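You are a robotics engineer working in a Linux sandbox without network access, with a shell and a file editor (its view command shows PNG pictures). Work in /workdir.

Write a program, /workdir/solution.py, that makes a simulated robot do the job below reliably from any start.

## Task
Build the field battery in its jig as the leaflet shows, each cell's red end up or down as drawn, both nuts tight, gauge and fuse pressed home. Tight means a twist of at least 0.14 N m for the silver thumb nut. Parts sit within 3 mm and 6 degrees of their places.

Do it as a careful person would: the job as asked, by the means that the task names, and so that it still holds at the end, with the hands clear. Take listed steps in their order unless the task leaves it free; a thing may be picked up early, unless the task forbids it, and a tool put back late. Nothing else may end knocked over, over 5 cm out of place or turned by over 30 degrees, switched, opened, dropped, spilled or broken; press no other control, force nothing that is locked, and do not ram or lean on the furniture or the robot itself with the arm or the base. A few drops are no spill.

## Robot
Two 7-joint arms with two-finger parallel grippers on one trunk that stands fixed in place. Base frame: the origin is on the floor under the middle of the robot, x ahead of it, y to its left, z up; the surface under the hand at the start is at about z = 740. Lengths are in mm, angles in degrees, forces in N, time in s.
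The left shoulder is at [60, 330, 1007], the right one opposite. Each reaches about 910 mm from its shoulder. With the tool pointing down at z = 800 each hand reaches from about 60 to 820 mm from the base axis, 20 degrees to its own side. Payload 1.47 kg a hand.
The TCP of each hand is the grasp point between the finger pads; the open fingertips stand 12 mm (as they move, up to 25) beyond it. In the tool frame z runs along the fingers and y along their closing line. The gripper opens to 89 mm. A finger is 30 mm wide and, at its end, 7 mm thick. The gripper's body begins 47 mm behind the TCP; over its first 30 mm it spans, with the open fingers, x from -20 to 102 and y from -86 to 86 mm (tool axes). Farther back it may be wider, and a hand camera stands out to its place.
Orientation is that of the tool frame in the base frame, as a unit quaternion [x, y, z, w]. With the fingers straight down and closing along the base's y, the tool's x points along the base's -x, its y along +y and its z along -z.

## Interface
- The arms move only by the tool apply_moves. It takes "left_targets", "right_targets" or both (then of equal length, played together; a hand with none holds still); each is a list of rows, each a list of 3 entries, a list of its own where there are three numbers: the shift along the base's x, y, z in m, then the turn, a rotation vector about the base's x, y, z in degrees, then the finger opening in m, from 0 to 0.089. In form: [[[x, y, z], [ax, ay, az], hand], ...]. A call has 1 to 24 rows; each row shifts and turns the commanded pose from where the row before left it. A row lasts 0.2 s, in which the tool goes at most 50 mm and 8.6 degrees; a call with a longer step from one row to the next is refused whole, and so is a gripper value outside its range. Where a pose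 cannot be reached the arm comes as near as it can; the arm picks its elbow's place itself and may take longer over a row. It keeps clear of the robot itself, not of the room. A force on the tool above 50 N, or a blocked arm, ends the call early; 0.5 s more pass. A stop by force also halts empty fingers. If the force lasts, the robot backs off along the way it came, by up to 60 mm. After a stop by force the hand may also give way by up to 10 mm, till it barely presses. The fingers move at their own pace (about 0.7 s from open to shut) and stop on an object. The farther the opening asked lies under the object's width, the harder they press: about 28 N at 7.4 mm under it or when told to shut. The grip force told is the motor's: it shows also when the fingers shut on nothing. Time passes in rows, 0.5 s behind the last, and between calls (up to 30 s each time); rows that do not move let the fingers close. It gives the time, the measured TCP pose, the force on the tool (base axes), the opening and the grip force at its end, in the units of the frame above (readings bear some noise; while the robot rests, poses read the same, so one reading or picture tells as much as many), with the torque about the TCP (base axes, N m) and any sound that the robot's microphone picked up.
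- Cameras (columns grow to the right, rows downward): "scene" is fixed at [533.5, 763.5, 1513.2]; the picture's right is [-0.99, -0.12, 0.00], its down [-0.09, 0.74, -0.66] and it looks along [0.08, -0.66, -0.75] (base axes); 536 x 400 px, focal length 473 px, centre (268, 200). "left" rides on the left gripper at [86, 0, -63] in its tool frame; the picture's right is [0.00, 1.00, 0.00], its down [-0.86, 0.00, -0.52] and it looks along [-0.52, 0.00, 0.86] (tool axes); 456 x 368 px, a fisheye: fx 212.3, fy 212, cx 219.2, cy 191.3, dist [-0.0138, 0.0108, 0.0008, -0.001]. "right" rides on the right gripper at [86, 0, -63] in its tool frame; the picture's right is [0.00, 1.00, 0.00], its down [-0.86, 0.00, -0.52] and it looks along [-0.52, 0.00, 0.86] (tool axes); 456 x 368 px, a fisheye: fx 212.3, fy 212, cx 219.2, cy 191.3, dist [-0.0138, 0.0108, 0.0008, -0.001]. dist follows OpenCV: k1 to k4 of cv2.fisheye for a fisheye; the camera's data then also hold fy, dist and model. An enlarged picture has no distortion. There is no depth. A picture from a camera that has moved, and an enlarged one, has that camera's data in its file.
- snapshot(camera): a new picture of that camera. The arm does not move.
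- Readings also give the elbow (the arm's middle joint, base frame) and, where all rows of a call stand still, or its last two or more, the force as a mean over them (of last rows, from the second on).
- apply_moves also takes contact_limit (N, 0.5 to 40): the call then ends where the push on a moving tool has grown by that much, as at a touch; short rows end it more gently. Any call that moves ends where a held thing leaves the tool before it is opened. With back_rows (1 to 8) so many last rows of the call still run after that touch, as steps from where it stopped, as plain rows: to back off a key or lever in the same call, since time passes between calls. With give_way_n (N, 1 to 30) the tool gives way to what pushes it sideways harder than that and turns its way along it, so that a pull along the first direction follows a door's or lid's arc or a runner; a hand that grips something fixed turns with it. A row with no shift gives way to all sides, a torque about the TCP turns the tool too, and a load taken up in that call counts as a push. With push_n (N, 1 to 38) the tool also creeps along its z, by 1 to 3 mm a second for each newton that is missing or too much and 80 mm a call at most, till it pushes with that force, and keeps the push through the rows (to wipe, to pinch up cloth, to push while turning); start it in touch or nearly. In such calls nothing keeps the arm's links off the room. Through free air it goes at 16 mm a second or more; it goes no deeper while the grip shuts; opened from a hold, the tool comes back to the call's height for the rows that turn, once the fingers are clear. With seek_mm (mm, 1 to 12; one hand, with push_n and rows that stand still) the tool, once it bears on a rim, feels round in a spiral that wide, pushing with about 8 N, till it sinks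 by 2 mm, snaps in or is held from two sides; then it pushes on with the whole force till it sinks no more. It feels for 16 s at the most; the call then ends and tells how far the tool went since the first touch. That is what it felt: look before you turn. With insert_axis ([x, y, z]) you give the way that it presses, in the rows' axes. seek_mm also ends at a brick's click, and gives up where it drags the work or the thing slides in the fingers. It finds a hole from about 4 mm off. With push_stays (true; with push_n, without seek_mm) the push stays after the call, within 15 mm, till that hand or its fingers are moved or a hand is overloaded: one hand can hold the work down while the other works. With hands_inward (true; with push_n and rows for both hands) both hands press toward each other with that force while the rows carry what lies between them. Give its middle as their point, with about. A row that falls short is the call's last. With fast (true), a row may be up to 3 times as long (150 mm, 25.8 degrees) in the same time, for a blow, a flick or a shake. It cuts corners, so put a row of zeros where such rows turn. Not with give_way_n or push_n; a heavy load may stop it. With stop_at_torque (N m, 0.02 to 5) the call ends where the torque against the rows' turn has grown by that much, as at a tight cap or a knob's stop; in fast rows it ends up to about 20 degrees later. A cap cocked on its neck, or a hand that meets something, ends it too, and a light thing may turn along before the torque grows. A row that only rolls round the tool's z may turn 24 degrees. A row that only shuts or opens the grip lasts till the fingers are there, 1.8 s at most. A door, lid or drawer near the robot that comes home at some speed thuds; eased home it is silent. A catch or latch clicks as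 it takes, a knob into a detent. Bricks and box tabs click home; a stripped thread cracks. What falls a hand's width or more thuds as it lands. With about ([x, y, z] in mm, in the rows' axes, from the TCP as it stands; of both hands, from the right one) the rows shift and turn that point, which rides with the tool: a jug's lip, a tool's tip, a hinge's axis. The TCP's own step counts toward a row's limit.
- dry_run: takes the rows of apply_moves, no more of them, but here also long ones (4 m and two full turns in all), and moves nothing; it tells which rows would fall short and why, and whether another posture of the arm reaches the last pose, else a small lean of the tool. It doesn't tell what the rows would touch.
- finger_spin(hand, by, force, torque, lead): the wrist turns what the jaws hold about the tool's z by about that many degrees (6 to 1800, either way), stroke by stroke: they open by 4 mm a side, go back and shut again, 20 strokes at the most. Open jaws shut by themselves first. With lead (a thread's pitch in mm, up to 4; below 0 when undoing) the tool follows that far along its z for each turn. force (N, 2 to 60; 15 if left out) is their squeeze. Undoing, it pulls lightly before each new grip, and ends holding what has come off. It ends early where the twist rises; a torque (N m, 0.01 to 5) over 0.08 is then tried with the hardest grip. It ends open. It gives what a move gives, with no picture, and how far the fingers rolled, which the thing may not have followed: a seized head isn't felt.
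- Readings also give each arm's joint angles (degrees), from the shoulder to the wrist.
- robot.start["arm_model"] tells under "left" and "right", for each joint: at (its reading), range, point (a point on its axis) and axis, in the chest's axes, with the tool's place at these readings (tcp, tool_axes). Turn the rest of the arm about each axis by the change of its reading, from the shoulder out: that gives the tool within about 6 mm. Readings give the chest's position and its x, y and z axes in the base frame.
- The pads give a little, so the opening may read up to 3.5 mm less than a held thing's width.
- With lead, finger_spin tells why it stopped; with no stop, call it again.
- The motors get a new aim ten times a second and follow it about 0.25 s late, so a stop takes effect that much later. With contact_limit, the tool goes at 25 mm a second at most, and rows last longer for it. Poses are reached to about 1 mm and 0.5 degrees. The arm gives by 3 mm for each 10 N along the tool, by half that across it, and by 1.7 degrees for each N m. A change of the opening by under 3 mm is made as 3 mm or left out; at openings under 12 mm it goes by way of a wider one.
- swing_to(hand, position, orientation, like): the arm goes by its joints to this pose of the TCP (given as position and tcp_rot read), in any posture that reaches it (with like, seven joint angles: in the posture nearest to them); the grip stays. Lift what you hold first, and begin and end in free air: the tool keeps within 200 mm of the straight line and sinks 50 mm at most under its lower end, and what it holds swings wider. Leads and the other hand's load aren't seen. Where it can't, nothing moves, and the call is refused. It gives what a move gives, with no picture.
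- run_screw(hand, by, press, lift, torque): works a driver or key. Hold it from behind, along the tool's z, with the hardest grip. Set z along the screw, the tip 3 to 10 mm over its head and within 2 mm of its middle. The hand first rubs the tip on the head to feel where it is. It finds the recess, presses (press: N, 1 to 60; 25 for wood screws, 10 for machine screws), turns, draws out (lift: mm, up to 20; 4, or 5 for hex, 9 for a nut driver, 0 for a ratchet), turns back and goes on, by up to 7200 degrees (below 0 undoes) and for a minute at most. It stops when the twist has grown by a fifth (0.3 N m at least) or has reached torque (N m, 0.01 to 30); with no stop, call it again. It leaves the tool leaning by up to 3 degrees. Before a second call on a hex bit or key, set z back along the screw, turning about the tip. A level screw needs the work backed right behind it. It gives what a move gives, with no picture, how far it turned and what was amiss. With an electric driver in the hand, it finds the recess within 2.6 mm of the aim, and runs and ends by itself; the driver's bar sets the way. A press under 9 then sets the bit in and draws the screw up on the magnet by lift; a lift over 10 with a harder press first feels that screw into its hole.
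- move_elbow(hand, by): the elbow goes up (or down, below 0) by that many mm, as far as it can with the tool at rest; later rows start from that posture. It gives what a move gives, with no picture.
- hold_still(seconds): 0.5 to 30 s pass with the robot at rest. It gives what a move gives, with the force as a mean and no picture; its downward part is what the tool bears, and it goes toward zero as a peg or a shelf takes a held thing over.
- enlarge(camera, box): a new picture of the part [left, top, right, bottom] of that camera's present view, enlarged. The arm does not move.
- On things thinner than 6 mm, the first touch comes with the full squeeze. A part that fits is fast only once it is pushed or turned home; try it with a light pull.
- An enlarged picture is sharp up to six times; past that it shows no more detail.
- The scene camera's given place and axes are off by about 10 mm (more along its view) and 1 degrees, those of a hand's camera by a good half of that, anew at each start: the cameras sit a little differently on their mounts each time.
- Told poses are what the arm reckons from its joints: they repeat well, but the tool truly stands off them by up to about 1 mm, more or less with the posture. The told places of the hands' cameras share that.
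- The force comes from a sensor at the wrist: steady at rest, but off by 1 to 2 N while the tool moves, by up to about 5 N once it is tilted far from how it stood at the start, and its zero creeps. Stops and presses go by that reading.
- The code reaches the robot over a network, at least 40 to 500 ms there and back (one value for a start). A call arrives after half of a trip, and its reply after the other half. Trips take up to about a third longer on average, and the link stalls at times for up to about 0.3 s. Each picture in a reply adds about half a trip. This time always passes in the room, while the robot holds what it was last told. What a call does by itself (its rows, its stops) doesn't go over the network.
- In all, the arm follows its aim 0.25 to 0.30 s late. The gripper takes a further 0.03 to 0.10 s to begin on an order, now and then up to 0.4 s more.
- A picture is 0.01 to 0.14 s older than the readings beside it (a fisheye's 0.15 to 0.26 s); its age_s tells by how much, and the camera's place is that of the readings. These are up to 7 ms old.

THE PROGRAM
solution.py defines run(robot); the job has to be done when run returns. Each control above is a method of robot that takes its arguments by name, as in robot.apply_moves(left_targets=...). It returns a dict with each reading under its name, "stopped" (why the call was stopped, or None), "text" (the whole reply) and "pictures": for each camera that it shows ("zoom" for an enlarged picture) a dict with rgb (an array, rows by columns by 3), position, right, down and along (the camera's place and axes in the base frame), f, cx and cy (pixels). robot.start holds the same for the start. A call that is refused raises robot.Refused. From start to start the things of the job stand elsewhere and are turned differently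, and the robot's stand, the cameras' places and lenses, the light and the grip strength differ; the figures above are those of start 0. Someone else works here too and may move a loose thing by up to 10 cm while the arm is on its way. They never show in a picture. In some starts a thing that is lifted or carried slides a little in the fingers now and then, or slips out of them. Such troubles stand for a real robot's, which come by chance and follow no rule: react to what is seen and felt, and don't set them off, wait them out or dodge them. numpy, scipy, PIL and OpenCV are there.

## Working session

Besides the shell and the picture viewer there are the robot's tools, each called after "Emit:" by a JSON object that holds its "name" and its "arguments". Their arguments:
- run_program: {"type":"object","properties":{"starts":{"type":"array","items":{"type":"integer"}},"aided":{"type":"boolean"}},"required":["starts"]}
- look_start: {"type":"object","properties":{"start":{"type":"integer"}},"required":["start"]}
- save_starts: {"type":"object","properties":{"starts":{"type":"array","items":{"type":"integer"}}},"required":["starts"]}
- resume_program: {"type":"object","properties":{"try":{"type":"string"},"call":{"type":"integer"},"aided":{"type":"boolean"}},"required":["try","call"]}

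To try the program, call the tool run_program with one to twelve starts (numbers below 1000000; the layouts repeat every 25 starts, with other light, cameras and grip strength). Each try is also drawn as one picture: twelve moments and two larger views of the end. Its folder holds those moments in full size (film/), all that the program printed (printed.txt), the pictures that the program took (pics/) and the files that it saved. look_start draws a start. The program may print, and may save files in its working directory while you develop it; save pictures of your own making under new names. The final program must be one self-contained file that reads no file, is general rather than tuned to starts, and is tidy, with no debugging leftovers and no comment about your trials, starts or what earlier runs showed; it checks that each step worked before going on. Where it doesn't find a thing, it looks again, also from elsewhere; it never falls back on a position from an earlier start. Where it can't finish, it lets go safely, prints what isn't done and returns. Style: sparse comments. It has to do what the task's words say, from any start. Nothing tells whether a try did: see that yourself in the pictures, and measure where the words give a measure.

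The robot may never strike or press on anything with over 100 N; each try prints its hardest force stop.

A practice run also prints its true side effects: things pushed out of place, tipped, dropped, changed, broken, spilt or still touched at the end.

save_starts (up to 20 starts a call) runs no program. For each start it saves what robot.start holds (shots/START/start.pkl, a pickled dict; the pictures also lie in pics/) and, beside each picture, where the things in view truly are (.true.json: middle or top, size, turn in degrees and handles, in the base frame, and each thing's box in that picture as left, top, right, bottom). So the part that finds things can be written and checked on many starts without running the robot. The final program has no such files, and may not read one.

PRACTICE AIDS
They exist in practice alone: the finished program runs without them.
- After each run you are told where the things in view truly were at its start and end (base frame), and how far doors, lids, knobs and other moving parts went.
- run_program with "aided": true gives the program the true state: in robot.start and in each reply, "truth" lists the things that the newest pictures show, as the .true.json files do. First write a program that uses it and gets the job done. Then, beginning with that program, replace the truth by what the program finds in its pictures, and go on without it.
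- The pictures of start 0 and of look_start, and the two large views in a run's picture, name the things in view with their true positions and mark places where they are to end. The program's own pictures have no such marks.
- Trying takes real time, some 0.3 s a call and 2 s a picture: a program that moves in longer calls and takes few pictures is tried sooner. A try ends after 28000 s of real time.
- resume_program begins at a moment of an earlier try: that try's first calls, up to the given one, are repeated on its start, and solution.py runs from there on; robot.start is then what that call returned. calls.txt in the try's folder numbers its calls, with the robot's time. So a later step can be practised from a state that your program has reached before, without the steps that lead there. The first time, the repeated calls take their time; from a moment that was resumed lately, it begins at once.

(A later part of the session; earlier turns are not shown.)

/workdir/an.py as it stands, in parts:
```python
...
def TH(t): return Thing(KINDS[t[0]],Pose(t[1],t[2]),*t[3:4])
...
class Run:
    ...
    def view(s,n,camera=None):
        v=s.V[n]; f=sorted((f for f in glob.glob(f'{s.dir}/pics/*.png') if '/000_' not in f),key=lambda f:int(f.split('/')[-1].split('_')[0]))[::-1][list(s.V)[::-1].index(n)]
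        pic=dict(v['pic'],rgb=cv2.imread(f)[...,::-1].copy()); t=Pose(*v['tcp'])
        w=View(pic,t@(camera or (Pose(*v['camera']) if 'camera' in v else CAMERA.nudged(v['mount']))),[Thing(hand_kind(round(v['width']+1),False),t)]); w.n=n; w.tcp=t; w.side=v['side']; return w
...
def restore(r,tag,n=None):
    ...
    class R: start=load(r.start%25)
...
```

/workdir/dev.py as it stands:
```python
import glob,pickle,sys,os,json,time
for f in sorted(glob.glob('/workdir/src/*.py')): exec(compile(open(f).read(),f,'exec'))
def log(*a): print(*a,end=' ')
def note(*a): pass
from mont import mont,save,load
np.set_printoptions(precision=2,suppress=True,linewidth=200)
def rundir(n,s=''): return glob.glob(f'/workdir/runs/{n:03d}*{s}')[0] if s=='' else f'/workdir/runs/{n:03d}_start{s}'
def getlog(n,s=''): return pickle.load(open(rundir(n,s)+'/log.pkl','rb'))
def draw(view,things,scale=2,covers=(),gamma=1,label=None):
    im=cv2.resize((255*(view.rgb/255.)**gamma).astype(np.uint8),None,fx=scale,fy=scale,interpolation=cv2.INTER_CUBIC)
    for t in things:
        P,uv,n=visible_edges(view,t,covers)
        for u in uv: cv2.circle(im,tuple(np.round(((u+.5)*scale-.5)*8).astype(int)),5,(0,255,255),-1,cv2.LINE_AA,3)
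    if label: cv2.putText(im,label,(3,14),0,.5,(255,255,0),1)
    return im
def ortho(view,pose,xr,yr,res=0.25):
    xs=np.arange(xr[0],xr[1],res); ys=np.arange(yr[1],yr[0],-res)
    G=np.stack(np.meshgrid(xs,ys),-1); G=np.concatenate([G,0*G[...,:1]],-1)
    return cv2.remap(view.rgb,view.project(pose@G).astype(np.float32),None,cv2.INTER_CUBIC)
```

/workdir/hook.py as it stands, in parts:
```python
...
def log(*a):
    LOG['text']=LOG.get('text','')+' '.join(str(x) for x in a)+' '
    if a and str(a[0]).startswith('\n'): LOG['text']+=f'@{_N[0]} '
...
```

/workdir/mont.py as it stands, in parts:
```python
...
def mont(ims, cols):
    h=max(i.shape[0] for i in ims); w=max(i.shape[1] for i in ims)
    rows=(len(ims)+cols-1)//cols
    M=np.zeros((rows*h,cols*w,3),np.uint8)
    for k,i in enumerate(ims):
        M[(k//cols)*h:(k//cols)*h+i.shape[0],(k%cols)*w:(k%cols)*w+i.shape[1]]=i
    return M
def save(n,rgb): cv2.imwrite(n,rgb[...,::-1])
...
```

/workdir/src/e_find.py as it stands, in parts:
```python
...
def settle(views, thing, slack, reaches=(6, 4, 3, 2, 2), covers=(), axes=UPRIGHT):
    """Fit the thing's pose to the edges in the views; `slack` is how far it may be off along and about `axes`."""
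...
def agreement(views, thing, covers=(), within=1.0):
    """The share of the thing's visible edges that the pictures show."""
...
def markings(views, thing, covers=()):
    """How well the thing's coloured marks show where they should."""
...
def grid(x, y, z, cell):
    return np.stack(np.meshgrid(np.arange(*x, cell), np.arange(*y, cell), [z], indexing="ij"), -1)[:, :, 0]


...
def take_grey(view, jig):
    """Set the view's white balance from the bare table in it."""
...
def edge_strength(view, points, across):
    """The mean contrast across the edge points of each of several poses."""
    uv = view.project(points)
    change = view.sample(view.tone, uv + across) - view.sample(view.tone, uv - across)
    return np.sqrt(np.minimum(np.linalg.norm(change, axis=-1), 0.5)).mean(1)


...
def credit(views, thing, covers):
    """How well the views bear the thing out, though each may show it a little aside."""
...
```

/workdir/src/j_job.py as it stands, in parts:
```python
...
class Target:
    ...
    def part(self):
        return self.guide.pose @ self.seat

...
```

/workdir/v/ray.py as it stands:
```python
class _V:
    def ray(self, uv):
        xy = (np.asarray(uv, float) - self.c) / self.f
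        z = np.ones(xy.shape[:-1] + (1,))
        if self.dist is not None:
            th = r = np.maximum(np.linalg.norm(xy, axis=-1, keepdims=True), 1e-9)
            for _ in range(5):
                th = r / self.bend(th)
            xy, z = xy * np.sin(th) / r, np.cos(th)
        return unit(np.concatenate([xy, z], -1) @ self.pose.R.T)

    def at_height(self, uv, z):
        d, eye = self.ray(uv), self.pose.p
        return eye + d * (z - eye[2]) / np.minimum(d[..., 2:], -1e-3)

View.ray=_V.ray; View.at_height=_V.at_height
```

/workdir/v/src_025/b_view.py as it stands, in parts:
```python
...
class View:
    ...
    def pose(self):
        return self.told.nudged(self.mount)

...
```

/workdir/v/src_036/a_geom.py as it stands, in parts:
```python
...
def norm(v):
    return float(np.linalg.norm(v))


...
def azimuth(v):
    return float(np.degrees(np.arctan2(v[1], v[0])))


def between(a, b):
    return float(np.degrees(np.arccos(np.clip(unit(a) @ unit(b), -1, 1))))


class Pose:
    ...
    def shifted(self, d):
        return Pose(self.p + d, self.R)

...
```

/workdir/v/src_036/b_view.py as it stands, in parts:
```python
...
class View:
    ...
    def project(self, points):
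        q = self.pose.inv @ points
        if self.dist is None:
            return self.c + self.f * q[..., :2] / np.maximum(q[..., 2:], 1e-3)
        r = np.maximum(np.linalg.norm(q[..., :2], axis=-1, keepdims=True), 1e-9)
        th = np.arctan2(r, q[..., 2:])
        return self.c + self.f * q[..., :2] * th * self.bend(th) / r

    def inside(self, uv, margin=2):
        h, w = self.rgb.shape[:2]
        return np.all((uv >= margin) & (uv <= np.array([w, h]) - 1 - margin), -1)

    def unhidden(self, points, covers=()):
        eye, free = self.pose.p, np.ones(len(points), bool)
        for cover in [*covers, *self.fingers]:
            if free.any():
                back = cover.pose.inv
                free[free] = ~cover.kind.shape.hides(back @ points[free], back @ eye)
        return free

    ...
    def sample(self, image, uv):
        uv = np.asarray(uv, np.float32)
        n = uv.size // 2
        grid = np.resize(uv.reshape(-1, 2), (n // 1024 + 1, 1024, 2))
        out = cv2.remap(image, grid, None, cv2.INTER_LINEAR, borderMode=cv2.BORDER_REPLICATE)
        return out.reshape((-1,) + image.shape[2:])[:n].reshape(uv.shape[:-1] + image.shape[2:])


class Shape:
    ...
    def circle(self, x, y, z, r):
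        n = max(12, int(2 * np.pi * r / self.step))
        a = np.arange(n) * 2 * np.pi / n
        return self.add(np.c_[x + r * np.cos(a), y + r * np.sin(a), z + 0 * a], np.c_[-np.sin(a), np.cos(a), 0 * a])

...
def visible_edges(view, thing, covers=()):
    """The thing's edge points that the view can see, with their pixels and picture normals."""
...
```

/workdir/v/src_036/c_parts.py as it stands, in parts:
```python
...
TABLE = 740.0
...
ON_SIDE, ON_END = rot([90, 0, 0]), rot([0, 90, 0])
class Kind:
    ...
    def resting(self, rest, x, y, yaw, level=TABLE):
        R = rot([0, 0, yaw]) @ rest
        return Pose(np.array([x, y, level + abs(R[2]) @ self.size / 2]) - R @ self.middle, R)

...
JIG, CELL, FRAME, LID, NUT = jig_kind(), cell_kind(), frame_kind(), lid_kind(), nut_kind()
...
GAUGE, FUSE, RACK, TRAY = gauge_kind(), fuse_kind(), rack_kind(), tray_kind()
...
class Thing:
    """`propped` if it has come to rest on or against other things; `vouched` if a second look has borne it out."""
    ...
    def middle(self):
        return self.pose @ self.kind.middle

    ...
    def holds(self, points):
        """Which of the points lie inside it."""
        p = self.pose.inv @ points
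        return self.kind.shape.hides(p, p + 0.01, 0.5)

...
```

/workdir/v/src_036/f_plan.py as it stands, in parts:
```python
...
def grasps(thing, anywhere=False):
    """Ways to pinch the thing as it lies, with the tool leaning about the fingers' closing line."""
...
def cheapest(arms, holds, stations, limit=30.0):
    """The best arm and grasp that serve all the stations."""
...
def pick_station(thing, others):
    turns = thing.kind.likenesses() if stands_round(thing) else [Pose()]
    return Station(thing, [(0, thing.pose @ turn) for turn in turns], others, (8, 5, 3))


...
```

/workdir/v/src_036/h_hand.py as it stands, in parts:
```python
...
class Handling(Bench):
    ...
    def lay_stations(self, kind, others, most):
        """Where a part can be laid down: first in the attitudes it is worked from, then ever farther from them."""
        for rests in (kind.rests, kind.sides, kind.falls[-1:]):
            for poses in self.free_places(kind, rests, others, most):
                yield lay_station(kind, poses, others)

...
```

```bash
cd /workdir; cat > t58.py <<'E'
from an import *
r=Run(36,106)
A=r.log['astray']
for a in A: print(a['kind'],a['views'],a['found'] and (TH(a['found']).middle.round(),TH(a['found']).pose.R[2].round(2)))
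b=restore(r,'trouble',465)
st=[m for m in r.marks if m['n']==465][0]['state']
things=[TH(t) for k in('fixed','loose','built') for t in st[k]]
rack=[t for t in things if t.kind is RACK][0]; print(rack.pose)
frame=Pose(*st['frame'])
views=[take_grey(r.view(n),frame) for n in (471,473,475,477)]
best=[]
for yaw in range(0,360,15):
    t=Thing(NUT,NUT.resting(ON_SIDE,615,125,yaw,746),True)
    settle(views,t,(3,3,1,0,0,5),(5,3,2),things)
    best.append((credit(views,t,things),yaw,t.middle.round(1),t))
best.sort(key=lambda x:-x[0])
for x in best[:5]: print(x[:3],x[3].pose.R[:,2].round(2))
t=best[0][3]
for v in views: print(v.n,agreement([v],t,things,1.3),markings([v],t,things),norm(v.pose.p-t.middle)/v.f[0])
ims=[]
for v in views:
    uv=v.project(t.middle); x,y=uv.astype(int); im=draw(v,[],4,gamma=1)
    P,u,_=visible_edges(v,t,things)
    for q in u: cv2.circle(im,tuple(np.round(((q+.5)*4-.5)).astype(int)),1,(0,255,255),-1)
    ims.append(np.pad(im,((200,200),(200,200),(0,0)))[4*y:4*y+400,4*x:4*x+400])
save('v/z.png',mont(ims,4))
E
python t58.py; sed -n 1,208p src/b_view.py
```

```text
frame [328, 330] (array([558., -25., 749.]), array([0., 0., 1.]))
nut [471, 473] None
nut [475, 477] (array([616.,  90., 757.]), array([0., 1., 0.]))
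nut [491, 493] None
[590.6, 123.9, 740.0] [-0.0, -0.0, -95.9]
(0.9055105090577324, 345, array([614.8, 124.5, 755.8])) [-0.25 -0.97  0.  ]
(0.8457616760160039, 0, array([614.3, 124.8, 755.7])) [-0.13 -0.99  0.  ]
(0.8170997631086014, 180, array([614.4, 124.9, 757.3])) [-0.13  0.99  0.  ]
(0.79699301133956, 195, array([614.6, 125.1, 757.3])) [-0.19  0.98  0.  ]
(0.7910591836552042, 225, array([614.4, 125.2, 756.7])) [-0.7   0.71  0.  ]
471 0.8132474135572665 0.31457650661468506 0.9363066113426083
473 0.8762641254635084 0.9451661109924316 0.9676211927284997
475 0.859335509480023 0.0 0.803784786647933
477 0.7296503826018867 0.12290842831134796 0.8680790213984203

# ---------------------------------------------------------------- pictures

HUES = {"red": (0, 11, 0.5), "orange": (21, 8, 0.55), "yellow": (49, 9, 0.5), "green": (130, 24, 0.22),
        "teal": (175, 16, 0.3), "blue": (220, 16, 0.3), "pink": (347, 10, 0.22)}


class View:
    """A picture, the pose of its camera, and the fingers that hide a part of it."""

    def __init__(self, pic, pose, fingers):
        self.rgb, self.pose, self.fingers = pic["rgb"], pose, fingers
        self.f = np.array([pic["f"], pic.get("fy", pic["f"])], float)
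        self.c = np.array([pic["cx"], pic["cy"]], float) - 0.5
        self.dist = pic["dist"] if pic.get("model") == "fisheye" else None
        self.grey = np.full(3, 110.0)

    @cached_property
    def tone(self):
        return cv2.GaussianBlur(np.log(self.rgb.astype(np.float32) + 25), (0, 0), 0.7)

    @cached_property
    def colours(self):
        """How well each pixel fits each colour (0 to 1), judged against the table's grey."""
        rgb = cv2.GaussianBlur(self.rgb.astype(np.float32), (0, 0), 0.8) / self.grey.astype(np.float32)
        hue, sat, val = cv2.split(cv2.cvtColor(rgb, cv2.COLOR_RGB2HSV))

        def above(x, a, b):
            return np.clip((x - a) / (b - a), 0, 1).astype(np.float32)

        maps = {name: above(abs(wrap(hue - h)), spread + 4, spread - 2) * above(sat, s - 0.06, s + 0.06) * above(val, 0.12, 0.22)
                for name, (h, spread, s) in HUES.items()}
        maps["cell"] = np.maximum(maps["red"], maps["teal"])
        maps["grey"] = above(sat, 0.3, 0.15)
        maps["black"] = above(val, 1.3, 0.4) * above(sat * val, 0.25, 0.15)
        maps["bright"] = above(val, 1.0, 1.5) * above(sat, 0.35, 0.2)
        return maps

    def bend(self, th):
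        return 1 + sum(k * th ** (2 * i + 2) for i, k in enumerate(self.dist))

    def project(self, points):
        q = self.pose.inv @ points
        if self.dist is None:
            return self.c + self.f * q[..., :2] / np.maximum(q[..., 2:], 1e-3)
        r = np.maximum(np.linalg.norm(q[..., :2], axis=-1, keepdims=True), 1e-9)
        th = np.arctan2(r, q[..., 2:])
        return self.c + self.f * q[..., :2] * th * self.bend(th) / r

    def inside(self, uv, margin=2):
        h, w = self.rgb.shape[:2]
        return np.all((uv >= margin) & (uv <= np.array([w, h]) - 1 - margin), -1)

    def unhidden(self, points, covers=()):
        eye, free = self.pose.p, np.ones(len(points), bool)
        for cover in [*covers, *self.fingers]:
            if free.any():
                back = cover.pose.inv
                free[free] = ~cover.kind.shape.hides(back @ points[free], back @ eye)
        return free

    def uncovered(self, covers):
        """A map that is 0 where the covers or the fingers fill the picture."""
        free = np.ones(self.rgb.shape[:2], np.uint8)
        for cover in [*covers, *self.fingers]:
            for solid in cover.kind.shape.solids:
                points = cover.pose @ solid
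                points = points[(self.pose.inv @ points)[:, 2] > 15]
                if len(points) > 2:
                    cv2.fillConvexPoly(free, cv2.convexHull(self.project(points).clip(-9999, 9999).astype(np.int32)), 0)
        return free

    def sample(self, image, uv):
        uv = np.asarray(uv, np.float32)
        n = uv.size // 2
        grid = np.resize(uv.reshape(-1, 2), (n // 1024 + 1, 1024, 2))
        out = cv2.remap(image, grid, None, cv2.INTER_LINEAR, borderMode=cv2.BORDER_REPLICATE)
        return out.reshape((-1,) + image.shape[2:])[:n].reshape(uv.shape[:-1] + image.shape[2:])


class Shape:
    """Edges to look for, and the boxes and upright tubes that hide them."""

    def __init__(self, step=2.0):
        self.step = step
        self.points, self.tangents = np.zeros((0, 3)), np.zeros((0, 3))
        self.boxes, self.tubes, self.barrels = [], [], []

    def add(self, points, tangents):
        self.points = np.r_[self.points, points]
        self.tangents = np.r_[self.tangents, np.broadcast_to(tangents, np.shape(points))]
        return self

    def line(self, a, b):
        a, b = np.array(a, float), np.array(b, float)
        n = max(1, int(norm(b - a) / self.step))
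        return self.add(a + (b - a) * ((np.arange(n) + 0.9) / (n + 0.8))[:, None], unit(b - a))

    def rect(self, x, y, z, lx, ly):
        c = [[x + i * lx / 2, y + j * ly / 2, z] for i, j in ((1, 1), (-1, 1), (-1, -1), (1, -1))]
        for k in range(4):
            self.line(c[k - 1], c[k])
        return self

    def circle(self, x, y, z, r):
        n = max(12, int(2 * np.pi * r / self.step))
        a = np.arange(n) * 2 * np.pi / n
        return self.add(np.c_[x + r * np.cos(a), y + r * np.sin(a), z + 0 * a], np.c_[-np.sin(a), np.cos(a), 0 * a])

    def solid(self, x, y, lx, ly, z0, z1):
        self.boxes.append(([x - lx / 2, y - ly / 2, z0], [x + lx / 2, y + ly / 2, z1]))
        return self

    def box(self, x, y, lx, ly, z0, z1, foot=True):
        self.rect(x, y, z1, lx, ly).solid(x, y, lx, ly, z0, z1)
        if foot:
            self.rect(x, y, z0, lx, ly)
        for i in (-0.5, 0.5):
            for j in (-0.5, 0.5):
                self.line([x + i * lx, y + j * ly, z0], [x + i * lx, y + j * ly, z1])
        return self

    def tube(self, x, y, r, z0, z1, bore=0.0, sides=True):
        self.tubes.append((x, y, r, z0, z1, bore))
        if sides:
            self.barrels.append((x, y, r, z0, z1))
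        return self

    def edges(self, eye):
        """Edge points and tangents, with the outlines of round parts as seen from `eye`."""
        P, T = [self.points], [self.tangents]
        for x, y, r, z0, z1 in self.barrels:
            d = eye[:2] - [x, y]
            n = max(1, int((z1 - z0) / self.step))
            z = z0 + (z1 - z0) * (np.arange(n) + 0.9) / (n + 0.8)
            for sign in (-1, 1):
                a = np.arctan2(d[1], d[0]) + sign * np.arccos(min(1.0, r / max(norm(d), 1e-6)))
                P.append(np.c_[x + r * np.cos(a) + 0 * z, y + r * np.sin(a) + 0 * z, z])
                T.append(np.tile(Z, (n, 1)))
        return np.concatenate(P), np.concatenate(T)

    @cached_property
    def solids(self):
        """Points spread over each solid part."""
        def span(a, b):
            return np.linspace(a, b, int((b - a) / max(5.0, 1.5 * self.step)) + 2)

        parts = [np.stack(np.meshgrid(*map(span, lo, hi)), -1).reshape(-1, 3) for lo, hi in self.boxes]
        for x, y, r, z0, z1, _ in self.tubes:
            a, z = np.meshgrid(np.arange(16) * np.pi / 8, span(z0, z1))
            parts.append(np.stack([x + r * np.cos(a), y + r * np.sin(a), z], -1).reshape(-1, 3))
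        return parts

    def hides(self, P, eye, shrink=0.15):
        d = eye - P
        d = np.where(abs(d) < 1e-6, 1e-6, d)
        hidden = np.zeros(len(P), bool)
        for lo, hi in self.boxes:
            a, b = (np.array(lo) + shrink - P) / d, (np.array(hi) - shrink - P) / d
            hidden |= np.minimum(a, b).max(1).clip(0) < np.maximum(a, b).min(1).clip(None, 1)
        for x, y, r, z0, z1, bore in self.tubes:
            a, b = (z0 + shrink - P[:, 2]) / d[:, 2], (z1 - shrink - P[:, 2]) / d[:, 2]
            t0, t1 = np.minimum(a, b).clip(0), np.maximum(a, b).clip(None, 1)
            o, e = P[:, :2] - [x, y], d[:, :2]
            tn = np.clip(-(o * e).sum(1) / (e * e).sum(1), t0, np.maximum(t0, t1))
            near, r0, r1 = (np.linalg.norm(o + e * t[:, None], axis=1) for t in (tn, t0, t1))
            hidden |= (t0 < t1) & (near < r - shrink) & (np.maximum(r0, r1) > bore + shrink * (bore > 0))
        return hidden


def visible_edges(view, thing, covers=()):
    """The thing's edge points that the view can see, with their pixels and picture normals."""
    cam, shape, pose = view.pose, thing.kind.shape, thing.pose
    eye = pose.inv @ cam.p
    P, T = shape.edges(eye)
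    world = pose @ P
    uv = view.project(world)
    along = view.project(pose @ (P + 0.1 * T)) - uv
    length = np.linalg.norm(along, axis=1)
    depth = (cam.inv @ world)[:, 2]
    ok = view.inside(uv, 3) & (depth > 20) & (length > 0.012 * view.f[0] / np.linalg.norm(world - cam.p, axis=1))
    ok[ok] = ~shape.hides(P[ok], eye)
    ok[ok] = view.unhidden(world[ok], [c for c in covers if c is not thing])
    along = unit(along[ok])
    return P[ok], uv[ok], np.c_[-along[:, 1], along[:, 0]]


def edge_profile(view, uv, normal, reach):
    """Edge strength along each normal, in half pixels from -reach to reach."""
    s = np.arange(-2 * reach - 2, 2 * reach + 3) / 2
    side = np.c_[normal[:, 1], -normal[:, 0]]
    line = uv[:, None] + normal[:, None] * s[:, None]
    tone = sum(view.sample(view.tone, line + k * side[:, None]) for k in (-1.5, 0, 1.5)) / 3
    return s[1:-1], np.linalg.norm(tone[:, 2:] - tone[:, :-2], axis=-1)


def match_edges(view, uv, normal, reach, least=0.02):
    """Offset of the likeliest edge from each pixel, and a weight (0 where there is none)."""
    s, g = edge_profile(view, uv, normal, reach)
    mid = g[:, 1:-1]
    peak = (mid >= g[:, :-2]) & (mid > g[:, 2:]) & (mid > least)
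    merit = np.where(peak, np.sqrt(mid) * np.exp(-0.5 * (s[1:-1] / (0.6 * reach)) ** 2), 0)
    k, i = merit.argmax(1), np.arange(len(uv))
    a, b, c = g[i, k], g[i, k + 1], g[i, k + 2]
    offset = s[k + 1] + 0.25 * (a - c) / np.minimum(a - 2 * b + c, -1e-6)
    found = merit[i, k] > 0
    return np.where(found, offset, 0), np.where(found, np.minimum(1, b / 0.1), 0)
```

View /workdir/v/z.png

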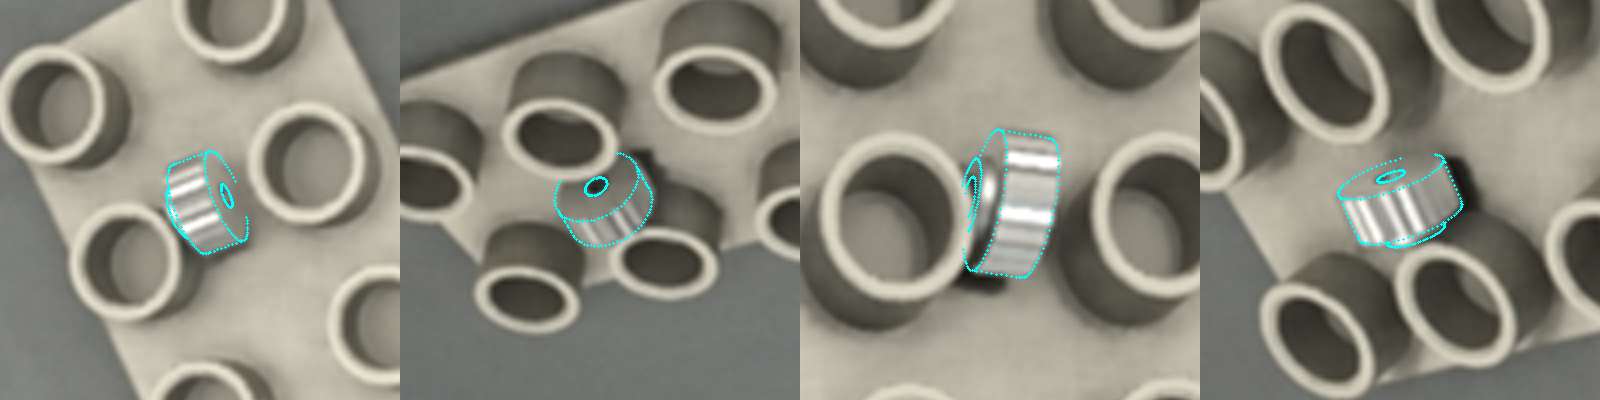

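```bash
cd /workdir; cat > t59.py <<'E'
from an import *
from multiprocessing import Pool
def one(a):
    r=Run(*a); m=[m for m in r.marks if m['tag']=='step14'][0]; s0=[m for m in r.marks if m['tag'] in('step2',)][0]
    st=s0['state']; things=[TH(t) for k in('fixed','loose','built') for t in st[k]]; frame=Pose(*st['frame'])
    rack=[t for t in things if t.kind is RACK][0]; out=[]
    for n in [n for n in r.V if 25<n<s0['n']]:
        v=take_grey(r.view(n),frame)
        rgb=cv2.GaussianBlur(v.rgb.astype(np.float32),(0,0),.8)/v.grey.astype(np.float32)
        def col(P,cov):
            uv=v.project(P); ok=v.inside(uv)&v.unhidden(P,cov)
            if ok.sum()<3: return None
            c=np.median(v.sample(rgb,uv[ok]),0); return round(float(c.max()),2),round(float(np.log(c[0]/c[2])),3)
        R=col(rack.pose@[[x,y,6] for x in(-4,0,4) for y in(-70,-40,0,40,70)],[t for t in things if t is not rack])
        N=[col(t.pose@[[7*np.cos(a),7*np.sin(a),12] for a in np.arange(8)],[]) for t in things if t.kind is NUT]
        if R or any(N): out.append(f"R{R and R} N{[x for x in N if x]}")
    return a,out[:4]
with Pool(4) as p:
    for a,o in p.map(one,[(36,s) for s in(101,102,106,109,110,112,115,116,121,122,123,124)]+[(35,s) for s in (100,103,104,105,107,108)]): print(a,' '.join(o).replace(', ',','))
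E
python t59.py; cat > t60.py <<'E'
from an import *
import time
r=Run(36,106)
b=restore(r,'step15')
b.loose=[t for t in b.loose if t.kind is not NUT]
for yaw in (345,0,15,45,90):
    t=Thing(NUT,NUT.resting(ON_SIDE,614.8,124.5,yaw,746),True)
    others=b.things(); t0=time.time()
    pick=pick_station(t,others); holds=[g for g in grasps(t,True) if cheapest(b.arms,[g],[pick])]
    print(yaw,len(holds),{g.width for g in holds},round(time.time()-t0,1))
    for k,station in enumerate(b.lay_stations(NUT,others,4)) if holds else ():
        plan=cheapest(b.arms,holds,[pick,station],40)
        if plan: print('  plan',k,plan.cost,plan.grasp.width,between((t.pose@plan.grasp.hold).R[:,2],-Z),plan.stops[1].part.R[2,2]); break
E
python t60.py
```

```text
(36, 101) R(1.4,0.135) N[(1.86,0.02),(2.22,0.034)] R(1.64,0.105) N[(1.82,-0.004)] R(1.68,0.102) N[] R(1.55,0.11) N[(2.38,0.034)]
(36, 102) R(1.5,0.107) N[(0.0,-1.776)] R(1.55,0.098) N[] R(1.51,0.081) N[(1.97,0.028),(1.96,0.042)] R(1.48,0.104) N[(1.59,0.048),(1.7,0.067)]
(36, 106) RNone N[(1.99,0.026)] RNone N[(2.28,0.02)] R(1.61,0.1) N[(2.31,0.032)] R(1.51,0.096) N[(1.67,0.039),(1.73,0.027)]
(36, 109) RNone N[(1.78,0.061)] R(1.69,0.107) N[(2.02,0.058)] R(1.61,0.105) N[] R(1.73,0.102) N[]
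(36, 110) RNone N[(2.07,0.038),(1.88,0.036)] RNone N[(2.18,0.05)] R(2.07,0.102) N[(2.26,0.042),(2.15,0.041)] R(1.71,0.1) N[]
(36, 112) RNone N[(2.07,0.047)] RNone N[(2.23,0.04)] R(1.71,0.074) N[(2.41,0.033)] R(1.67,0.08) N[]
(36, 115) R(1.62,0.089) N[(1.82,0.02)] R(1.5,0.086) N[(1.74,-0.026)] RNone N[(1.53,-0.018)] R(1.38,0.052) N[(1.41,-0.021)]
(36, 116) RNone N[(2.12,0.045)] RNone N[(2.3,0.057)] R(1.68,0.118) N[(2.1,0.063)] R(1.64,0.099) N[]
(36, 121) RNone N[(2.07,0.026)] RNone N[(2.37,0.026)] R(1.76,0.1) N[(2.28,0.026),(1.77,0.034)] R(1.68,0.096) N[]
(36, 122) R(1.63,0.089) N[(1.76,0.043),(0.01,0.453)] R(1.56,0.112) N[] R(1.63,0.12) N[] R(1.56,0.119) N[(1.87,0.074)]
(36, 123) R(1.81,0.097) N[(2.45,0.044)] R(1.76,0.095) N[] R(1.87,0.089) N[] R(1.52,0.107) N[(1.97,0.085),(1.72,0.063)]
(36, 124) RNone N[(1.15,0.013)] R(1.69,0.075) N[(1.75,0.141)] R(1.68,0.082) N[] R(1.77,0.086) N[]
(35, 100) RNone N[(1.77,0.105)] R(1.49,0.089) N[(2.06,0.098)] R(1.61,0.102) N[(1.88,0.092)] RNone N[(1.97,0.101)]
(35, 103) RNone N[(2.19,0.037)] RNone N[(2.4,0.066)] R(1.57,0.089) N[(2.31,0.078)] R(1.83,0.051) N[]
(35, 104) R(1.77,0.087) N[] R(1.72,0.066) N[] R(1.79,0.076) N[] R(1.64,0.081) N[(1.73,0.075)]
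(35, 105) R(1.62,0.103) N[] R(1.51,0.088) N[] R(1.59,0.088) N[] R(1.52,0.095) N[(1.76,0.014)]
(35, 107) RNone N[(2.15,0.007),(1.75,0.052)] R(1.79,0.087) N[(2.45,0.028)] R(1.71,0.076) N[] R(1.69,0.081) N[]
(35, 108) R(1.72,0.082) N[(2.03,0.049)] R(1.67,0.076) N[(1.94,0.058)] R(1.75,0.068) N[(1.64,0.029)] RNone N[(2.14,0.041)]
345 0 set() 2.3
0 7 {np.float64(21.4)} 2.4
  plan 4 8.196564270916696 21.4 45.00000000000001 2.220446049250313e-16
15 5 {np.float64(21.4)} 2.6
  plan 4 9.880999042703689 21.4 39.99999999999999 2.220446049250313e-16
45 0 set() 2.0
90 4 {np.float64(12.0)} 2.5
  plan 4 10.100345692867 12.0 50.0 2.220446049250313e-16
```

```bash
cd /workdir; cat > t61.py <<'E'
from an import *
import time
r=Run(36,106)
st=[m for m in r.marks if m['n']==465][0]['state']
things=[TH(t) for k in('fixed','loose','built') for t in st[k]]
rack=[t for t in things if t.kind is RACK][0]; frame=Pose(*st['frame'])
ns=[n for n in r.V if n>465]
V={n:take_grey(r.view(n),frame) for n in ns}
ok=[n for n in ns if V[n].inside(V[n].project(rack.middle),30) and norm(V[n].pose.p-rack.middle)>200]
print(ok)
def lumps(views,kind,base,covers,most=6):
    spots=(base.pose@grid(*((-s/2,s/2) for s in base.kind.size[:2]),0,1.5)).reshape(-1,3)
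    cloud=base.cloud[base.cloud[:,2]>TABLE+base.kind.size[2]+2]
    found=[]
    for rest in kind.rests+kind.falls:
        for yaw in [0] if abs(rest[2,2])>.5 else range(0,180,12):
            t=Thing(kind,kind.resting(rest,*base.middle[:2],yaw,TABLE+base.kind.size[2]),True)
            sh=(spots-base.middle)*[1,1,0]; score=0
            for v in views:
                P,_,normal=visible_edges(v,t)
                some=slice(None,None,len(P)//80+1)
                score=score+edge_strength(v,t.pose@P[some]+sh[:,None],normal[some]*1.5)
            for k in np.argsort(-score)[:200]:
                c=Thing(kind,t.pose.shifted(sh[k]),True)
                if not c.holds(cloud).any(): found.append((score[k],c)); break
    return [c for _,c in sorted(found,key=lambda f:-f[0])[:most]]
for pair in [(471,473),(475,477),(491,493)]+list(zip(ok[6::2],ok[7::2])):
    views=[V[n] for n in pair]; t0=time.time(); out=[]
    for c in lumps(views,NUT,rack,things,10):
        settle(views,c,(3,3,1,0,0,5),(5,3,2),things)
        fits=[agreement([v],settle([v],Thing(NUT,c.pose),(0.5,0.5,0,0,0,0),(5,3,2),things,v.pose.R),things,1.3) for v in views]
        out.append((round(np.mean(fits),2),round(credit(views,c,things),2),c.middle.round().tolist(),round(c.pose.R[2,2]),round(azimuth(c.pose.R[:,2]))))
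    print(pair,round(time.time()-t0,1),*sorted(out,reverse=True)[:6],sep='\n    ')
E
python t61.py; sed -n 1,248p src/d_arm.py | grep -n "def close_on" -A22
```

```text
[471, 473, 475, 477, 491, 493, 495, 497, 501, 510, 548, 550, 554, 563, 575, 590, 592, 596]
(471, 473)
    2.6
    (np.float64(0.74), 0.99, [571.0, 147.0, 757.0], 0, -104)
    (np.float64(0.74), 0.87, [596.0, 108.0, 757.0], 0, 134)
    (np.float64(0.73), 0.98, [611.0, 144.0, 757.0], 0, -161)
    (np.float64(0.72), 0.97, [571.0, 147.0, 757.0], 0, -111)
    (np.float64(0.69), 0.94, [571.0, 147.0, 757.0], 0, -138)
    (np.float64(0.66), 0.85, [649.0, 91.0, 757.0], 0, 116)
(475, 477)
    2.7
    (np.float64(0.72), 0.85, [610.0, 126.0, 756.0], 0, -92)
    (np.float64(0.67), 0.8, [611.0, 100.0, 755.0], 0, -137)
    (np.float64(0.67), 0.75, [575.0, 152.0, 755.0], 0, -123)
    (np.float64(0.66), 0.91, [609.0, 144.0, 757.0], 0, 31)
    (np.float64(0.66), 0.75, [574.0, 152.0, 756.0], 0, -115)
    (np.float64(0.64), 0.91, [611.0, 125.0, 757.0], 0, 101)
(491, 493)
    2.5
    (np.float64(0.66), 0.91, [565.0, 98.0, 758.0], 0, 55)
    (np.float64(0.65), 0.9, [611.0, 142.0, 757.0], 0, -134)
    (np.float64(0.65), 0.8, [646.0, 90.0, 757.0], 0, 67)
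    (np.float64(0.63), 0.88, [652.0, 137.0, 756.0], 0, 86)
    (np.float64(0.63), 0.77, [646.0, 90.0, 757.0], 0, 74)
    (np.float64(0.59), 0.84, [648.0, 140.0, 756.0], 0, 7)
(495, 497)
    2.6
    (np.float64(0.71), 0.97, [611.0, 148.0, 757.0], 0, -54)
    (np.float64(0.71), 0.96, [609.0, 143.0, 756.0], 0, 29)
    (np.float64(0.69), 0.88, [654.0, 143.0, 756.0], 0, -161)
    (np.float64(0.67), 0.92, [611.0, 141.0, 756.0], 0, 100)
    (np.float64(0.61), 0.8, [654.0, 140.0, 756.0], 0, 38)
    (np.float64(0.61), 0.74, [654.0, 144.0, 757.0], 0, -139)
(501, 510)
    2.3
    (np.float64(0.53), 0.75, [570.0, 153.0, 757.0], 0, -22)
    (np.float64(0.51), 0.76, [569.0, 151.0, 757.0], 0, -11)
    (np.float64(0.48), 0.62, [574.0, 149.0, 758.0], 0, 55)
    (np.float64(0.28), 0.0, [648.0, 97.0, 757.0], 0, -70)
    (np.float64(0.28), 0.0, [648.0, 94.0, 757.0], 0, 14)
    (np.float64(0.24), 0.0, [648.0, 94.0, 757.0], 0, 6)
(548, 550)
    2.7
    (np.float64(0.74), 0.99, [611.0, 148.0, 757.0], 0, -60)
    (np.float64(0.72), 0.97, [648.0, 89.0, 757.0], 0, 92)
    (np.float64(0.69), 0.94, [614.0, 141.0, 757.0], 0, 103)
    (np.float64(0.64), 0.82, [654.0, 141.0, 757.0], 0, -166)
    (np.float64(0.61), 0.79, [654.0, 140.0, 757.0], 0, -172)
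    (np.float64(0.61), 0.73, [610.0, 147.0, 757.0], 0, -43)
(554, 563)
    2.6
    (np.float64(0.65), 0.0, [614.0, 139.0, 757.0], 0, 104)
    (np.float64(0.61), 0.0, [608.0, 123.0, 756.0], 0, -34)
    (np.float64(0.56), 0.75, [571.0, 153.0, 756.0], 0, -20)
    (np.float64(0.56), 0.7, [573.0, 149.0, 758.0], 0, 61)
    (np.float64(0.48), 0.61, [572.0, 149.0, 757.0], 0, 58)
    (np.float64(0.46), 0.54, [572.0, 149.0, 757.0], 0, 34)
(575, 590)
    2.6
    (np.float64(0.66), 0.91, [527.0, 102.0, 758.0], 0, 68)
    (np.float64(0.65), 0.9, [566.0, 99.0, 757.0], 0, 55)
    (np.float64(0.63), 0.0, [608.0, 123.0, 757.0], 0, -36)
    (np.float64(0.61), 0.86, [566.0, 99.0, 757.0], 0, 39)
    (np.float64(0.59), 0.79, [531.0, 157.0, 757.0], 0, -23)
    (np.float64(0.58), 0.83, [567.0, 98.0, 757.0], 0, 76)
(592, 596)
    2.8
    (np.float64(0.66), 0.85, [654.0, 141.0, 757.0], 0, 30)
    (np.float64(0.66), 0.85, [653.0, 143.0, 757.0], 0, 41)
    (np.float64(0.6), 0.78, [653.0, 142.0, 756.0], 0, 17)
    (np.float64(0.59), 0.78, [653.0, 141.0, 756.0], 0, 7)
    (np.float64(0.57), 0.76, [652.0, 143.0, 757.0], 0, -124)
    (np.float64(0.56), 0.75, [655.0, 141.0, 757.0], 0, -150)
192:    def close_on(self, width):
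193-        """Grip hard; true if the fingers meet something of that width."""
194-        self.grip(width - 12)
195-        self.play(self.still(2), loaded=True)
196-        return abs(self.width - width + 1) < 3
197-
198-    def bear_down(self, force, deepest, steady=False):
199-        """Push straight down with this force, yielding sideways, then ease off; returns the force that came."""
200-        self.play(self.still(3), loaded=True)
201-        start, free, push = self.pose.p, self.force, np.zeros(3)
202-        for _ in range(20):
203-            if push[2] < force and self.pose.p[2] > deepest:
204-                aside = 0.25 * push + steady * (start - self.pose.p)
205-                down = np.clip(0.3 * (force - push[2]), 1, 1.5 if steady else 3)
206-                self.move(self.aim.shifted([*aside[:2], -down]), rest=3, loaded=True)
207-                push = self.force - free
208-                log(f"{self.pose.p[2] - deepest:.1f}:{push[2]:.0f}/{norm(push[:2]):.0f}")
209-        self.move(self.pose, step=4, rest=2, loaded=True)
210-        return push[2]
211-
212-    def is_anchored(self, force):
213-        """Try what the fingers hold with a light pull."""
214-        start = self.pose
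```

```bash
cd /workdir; cat > t62.py <<'E'
from an import *
r=Run(36,106)
st=[m for m in r.marks if m['n']==465][0]['state']
things=[TH(t) for k in('fixed','loose','built') for t in st[k]]
rack=[t for t in things if t.kind is RACK][0]; frame=Pose(*st['frame'])
ims=[]
for n in (471,473,475,477,491,493,495,497):
    v=take_grey(r.view(n),frame)
    x,y=v.project(rack.middle).astype(int)
    rgb=cv2.GaussianBlur(v.rgb.astype(np.float32),(0,0),1.2)
    uv=v.project(rack.pose@grid((-40,40),(-75,75),6,4.).reshape(-1,3)); c=v.sample(rgb,uv[v.inside(uv)])
    cream=np.median(c[c.mean(1)>np.median(c.mean(1))],0)
    rel=(rgb+10)/(cream+10)
    cool=np.log(rel[...,2]/rel[...,1]); 
    silver=np.clip(cool/.04,0,1)*np.clip((rel.mean(-1)-.8)/.2,0,1)
    g=v.rgb.astype(np.float32).mean(-1)/cream.mean()
    fine=abs(cv2.GaussianBlur(g,(0,0),.6)-cv2.GaussianBlur(g,(0,0),1.2))
    for a in (v.rgb,np.repeat(silver[...,None],3,2)*255,np.repeat(np.clip(fine*12,0,1)[...,None],3,2)*255):
        ims.append(np.pad(a.astype(np.uint8),((110,110),(110,110),(0,0)))[y:y+220,x:x+220])
save('v/z.png',mont(ims,6))
E
python t62.py
```

```text
(no output)
```

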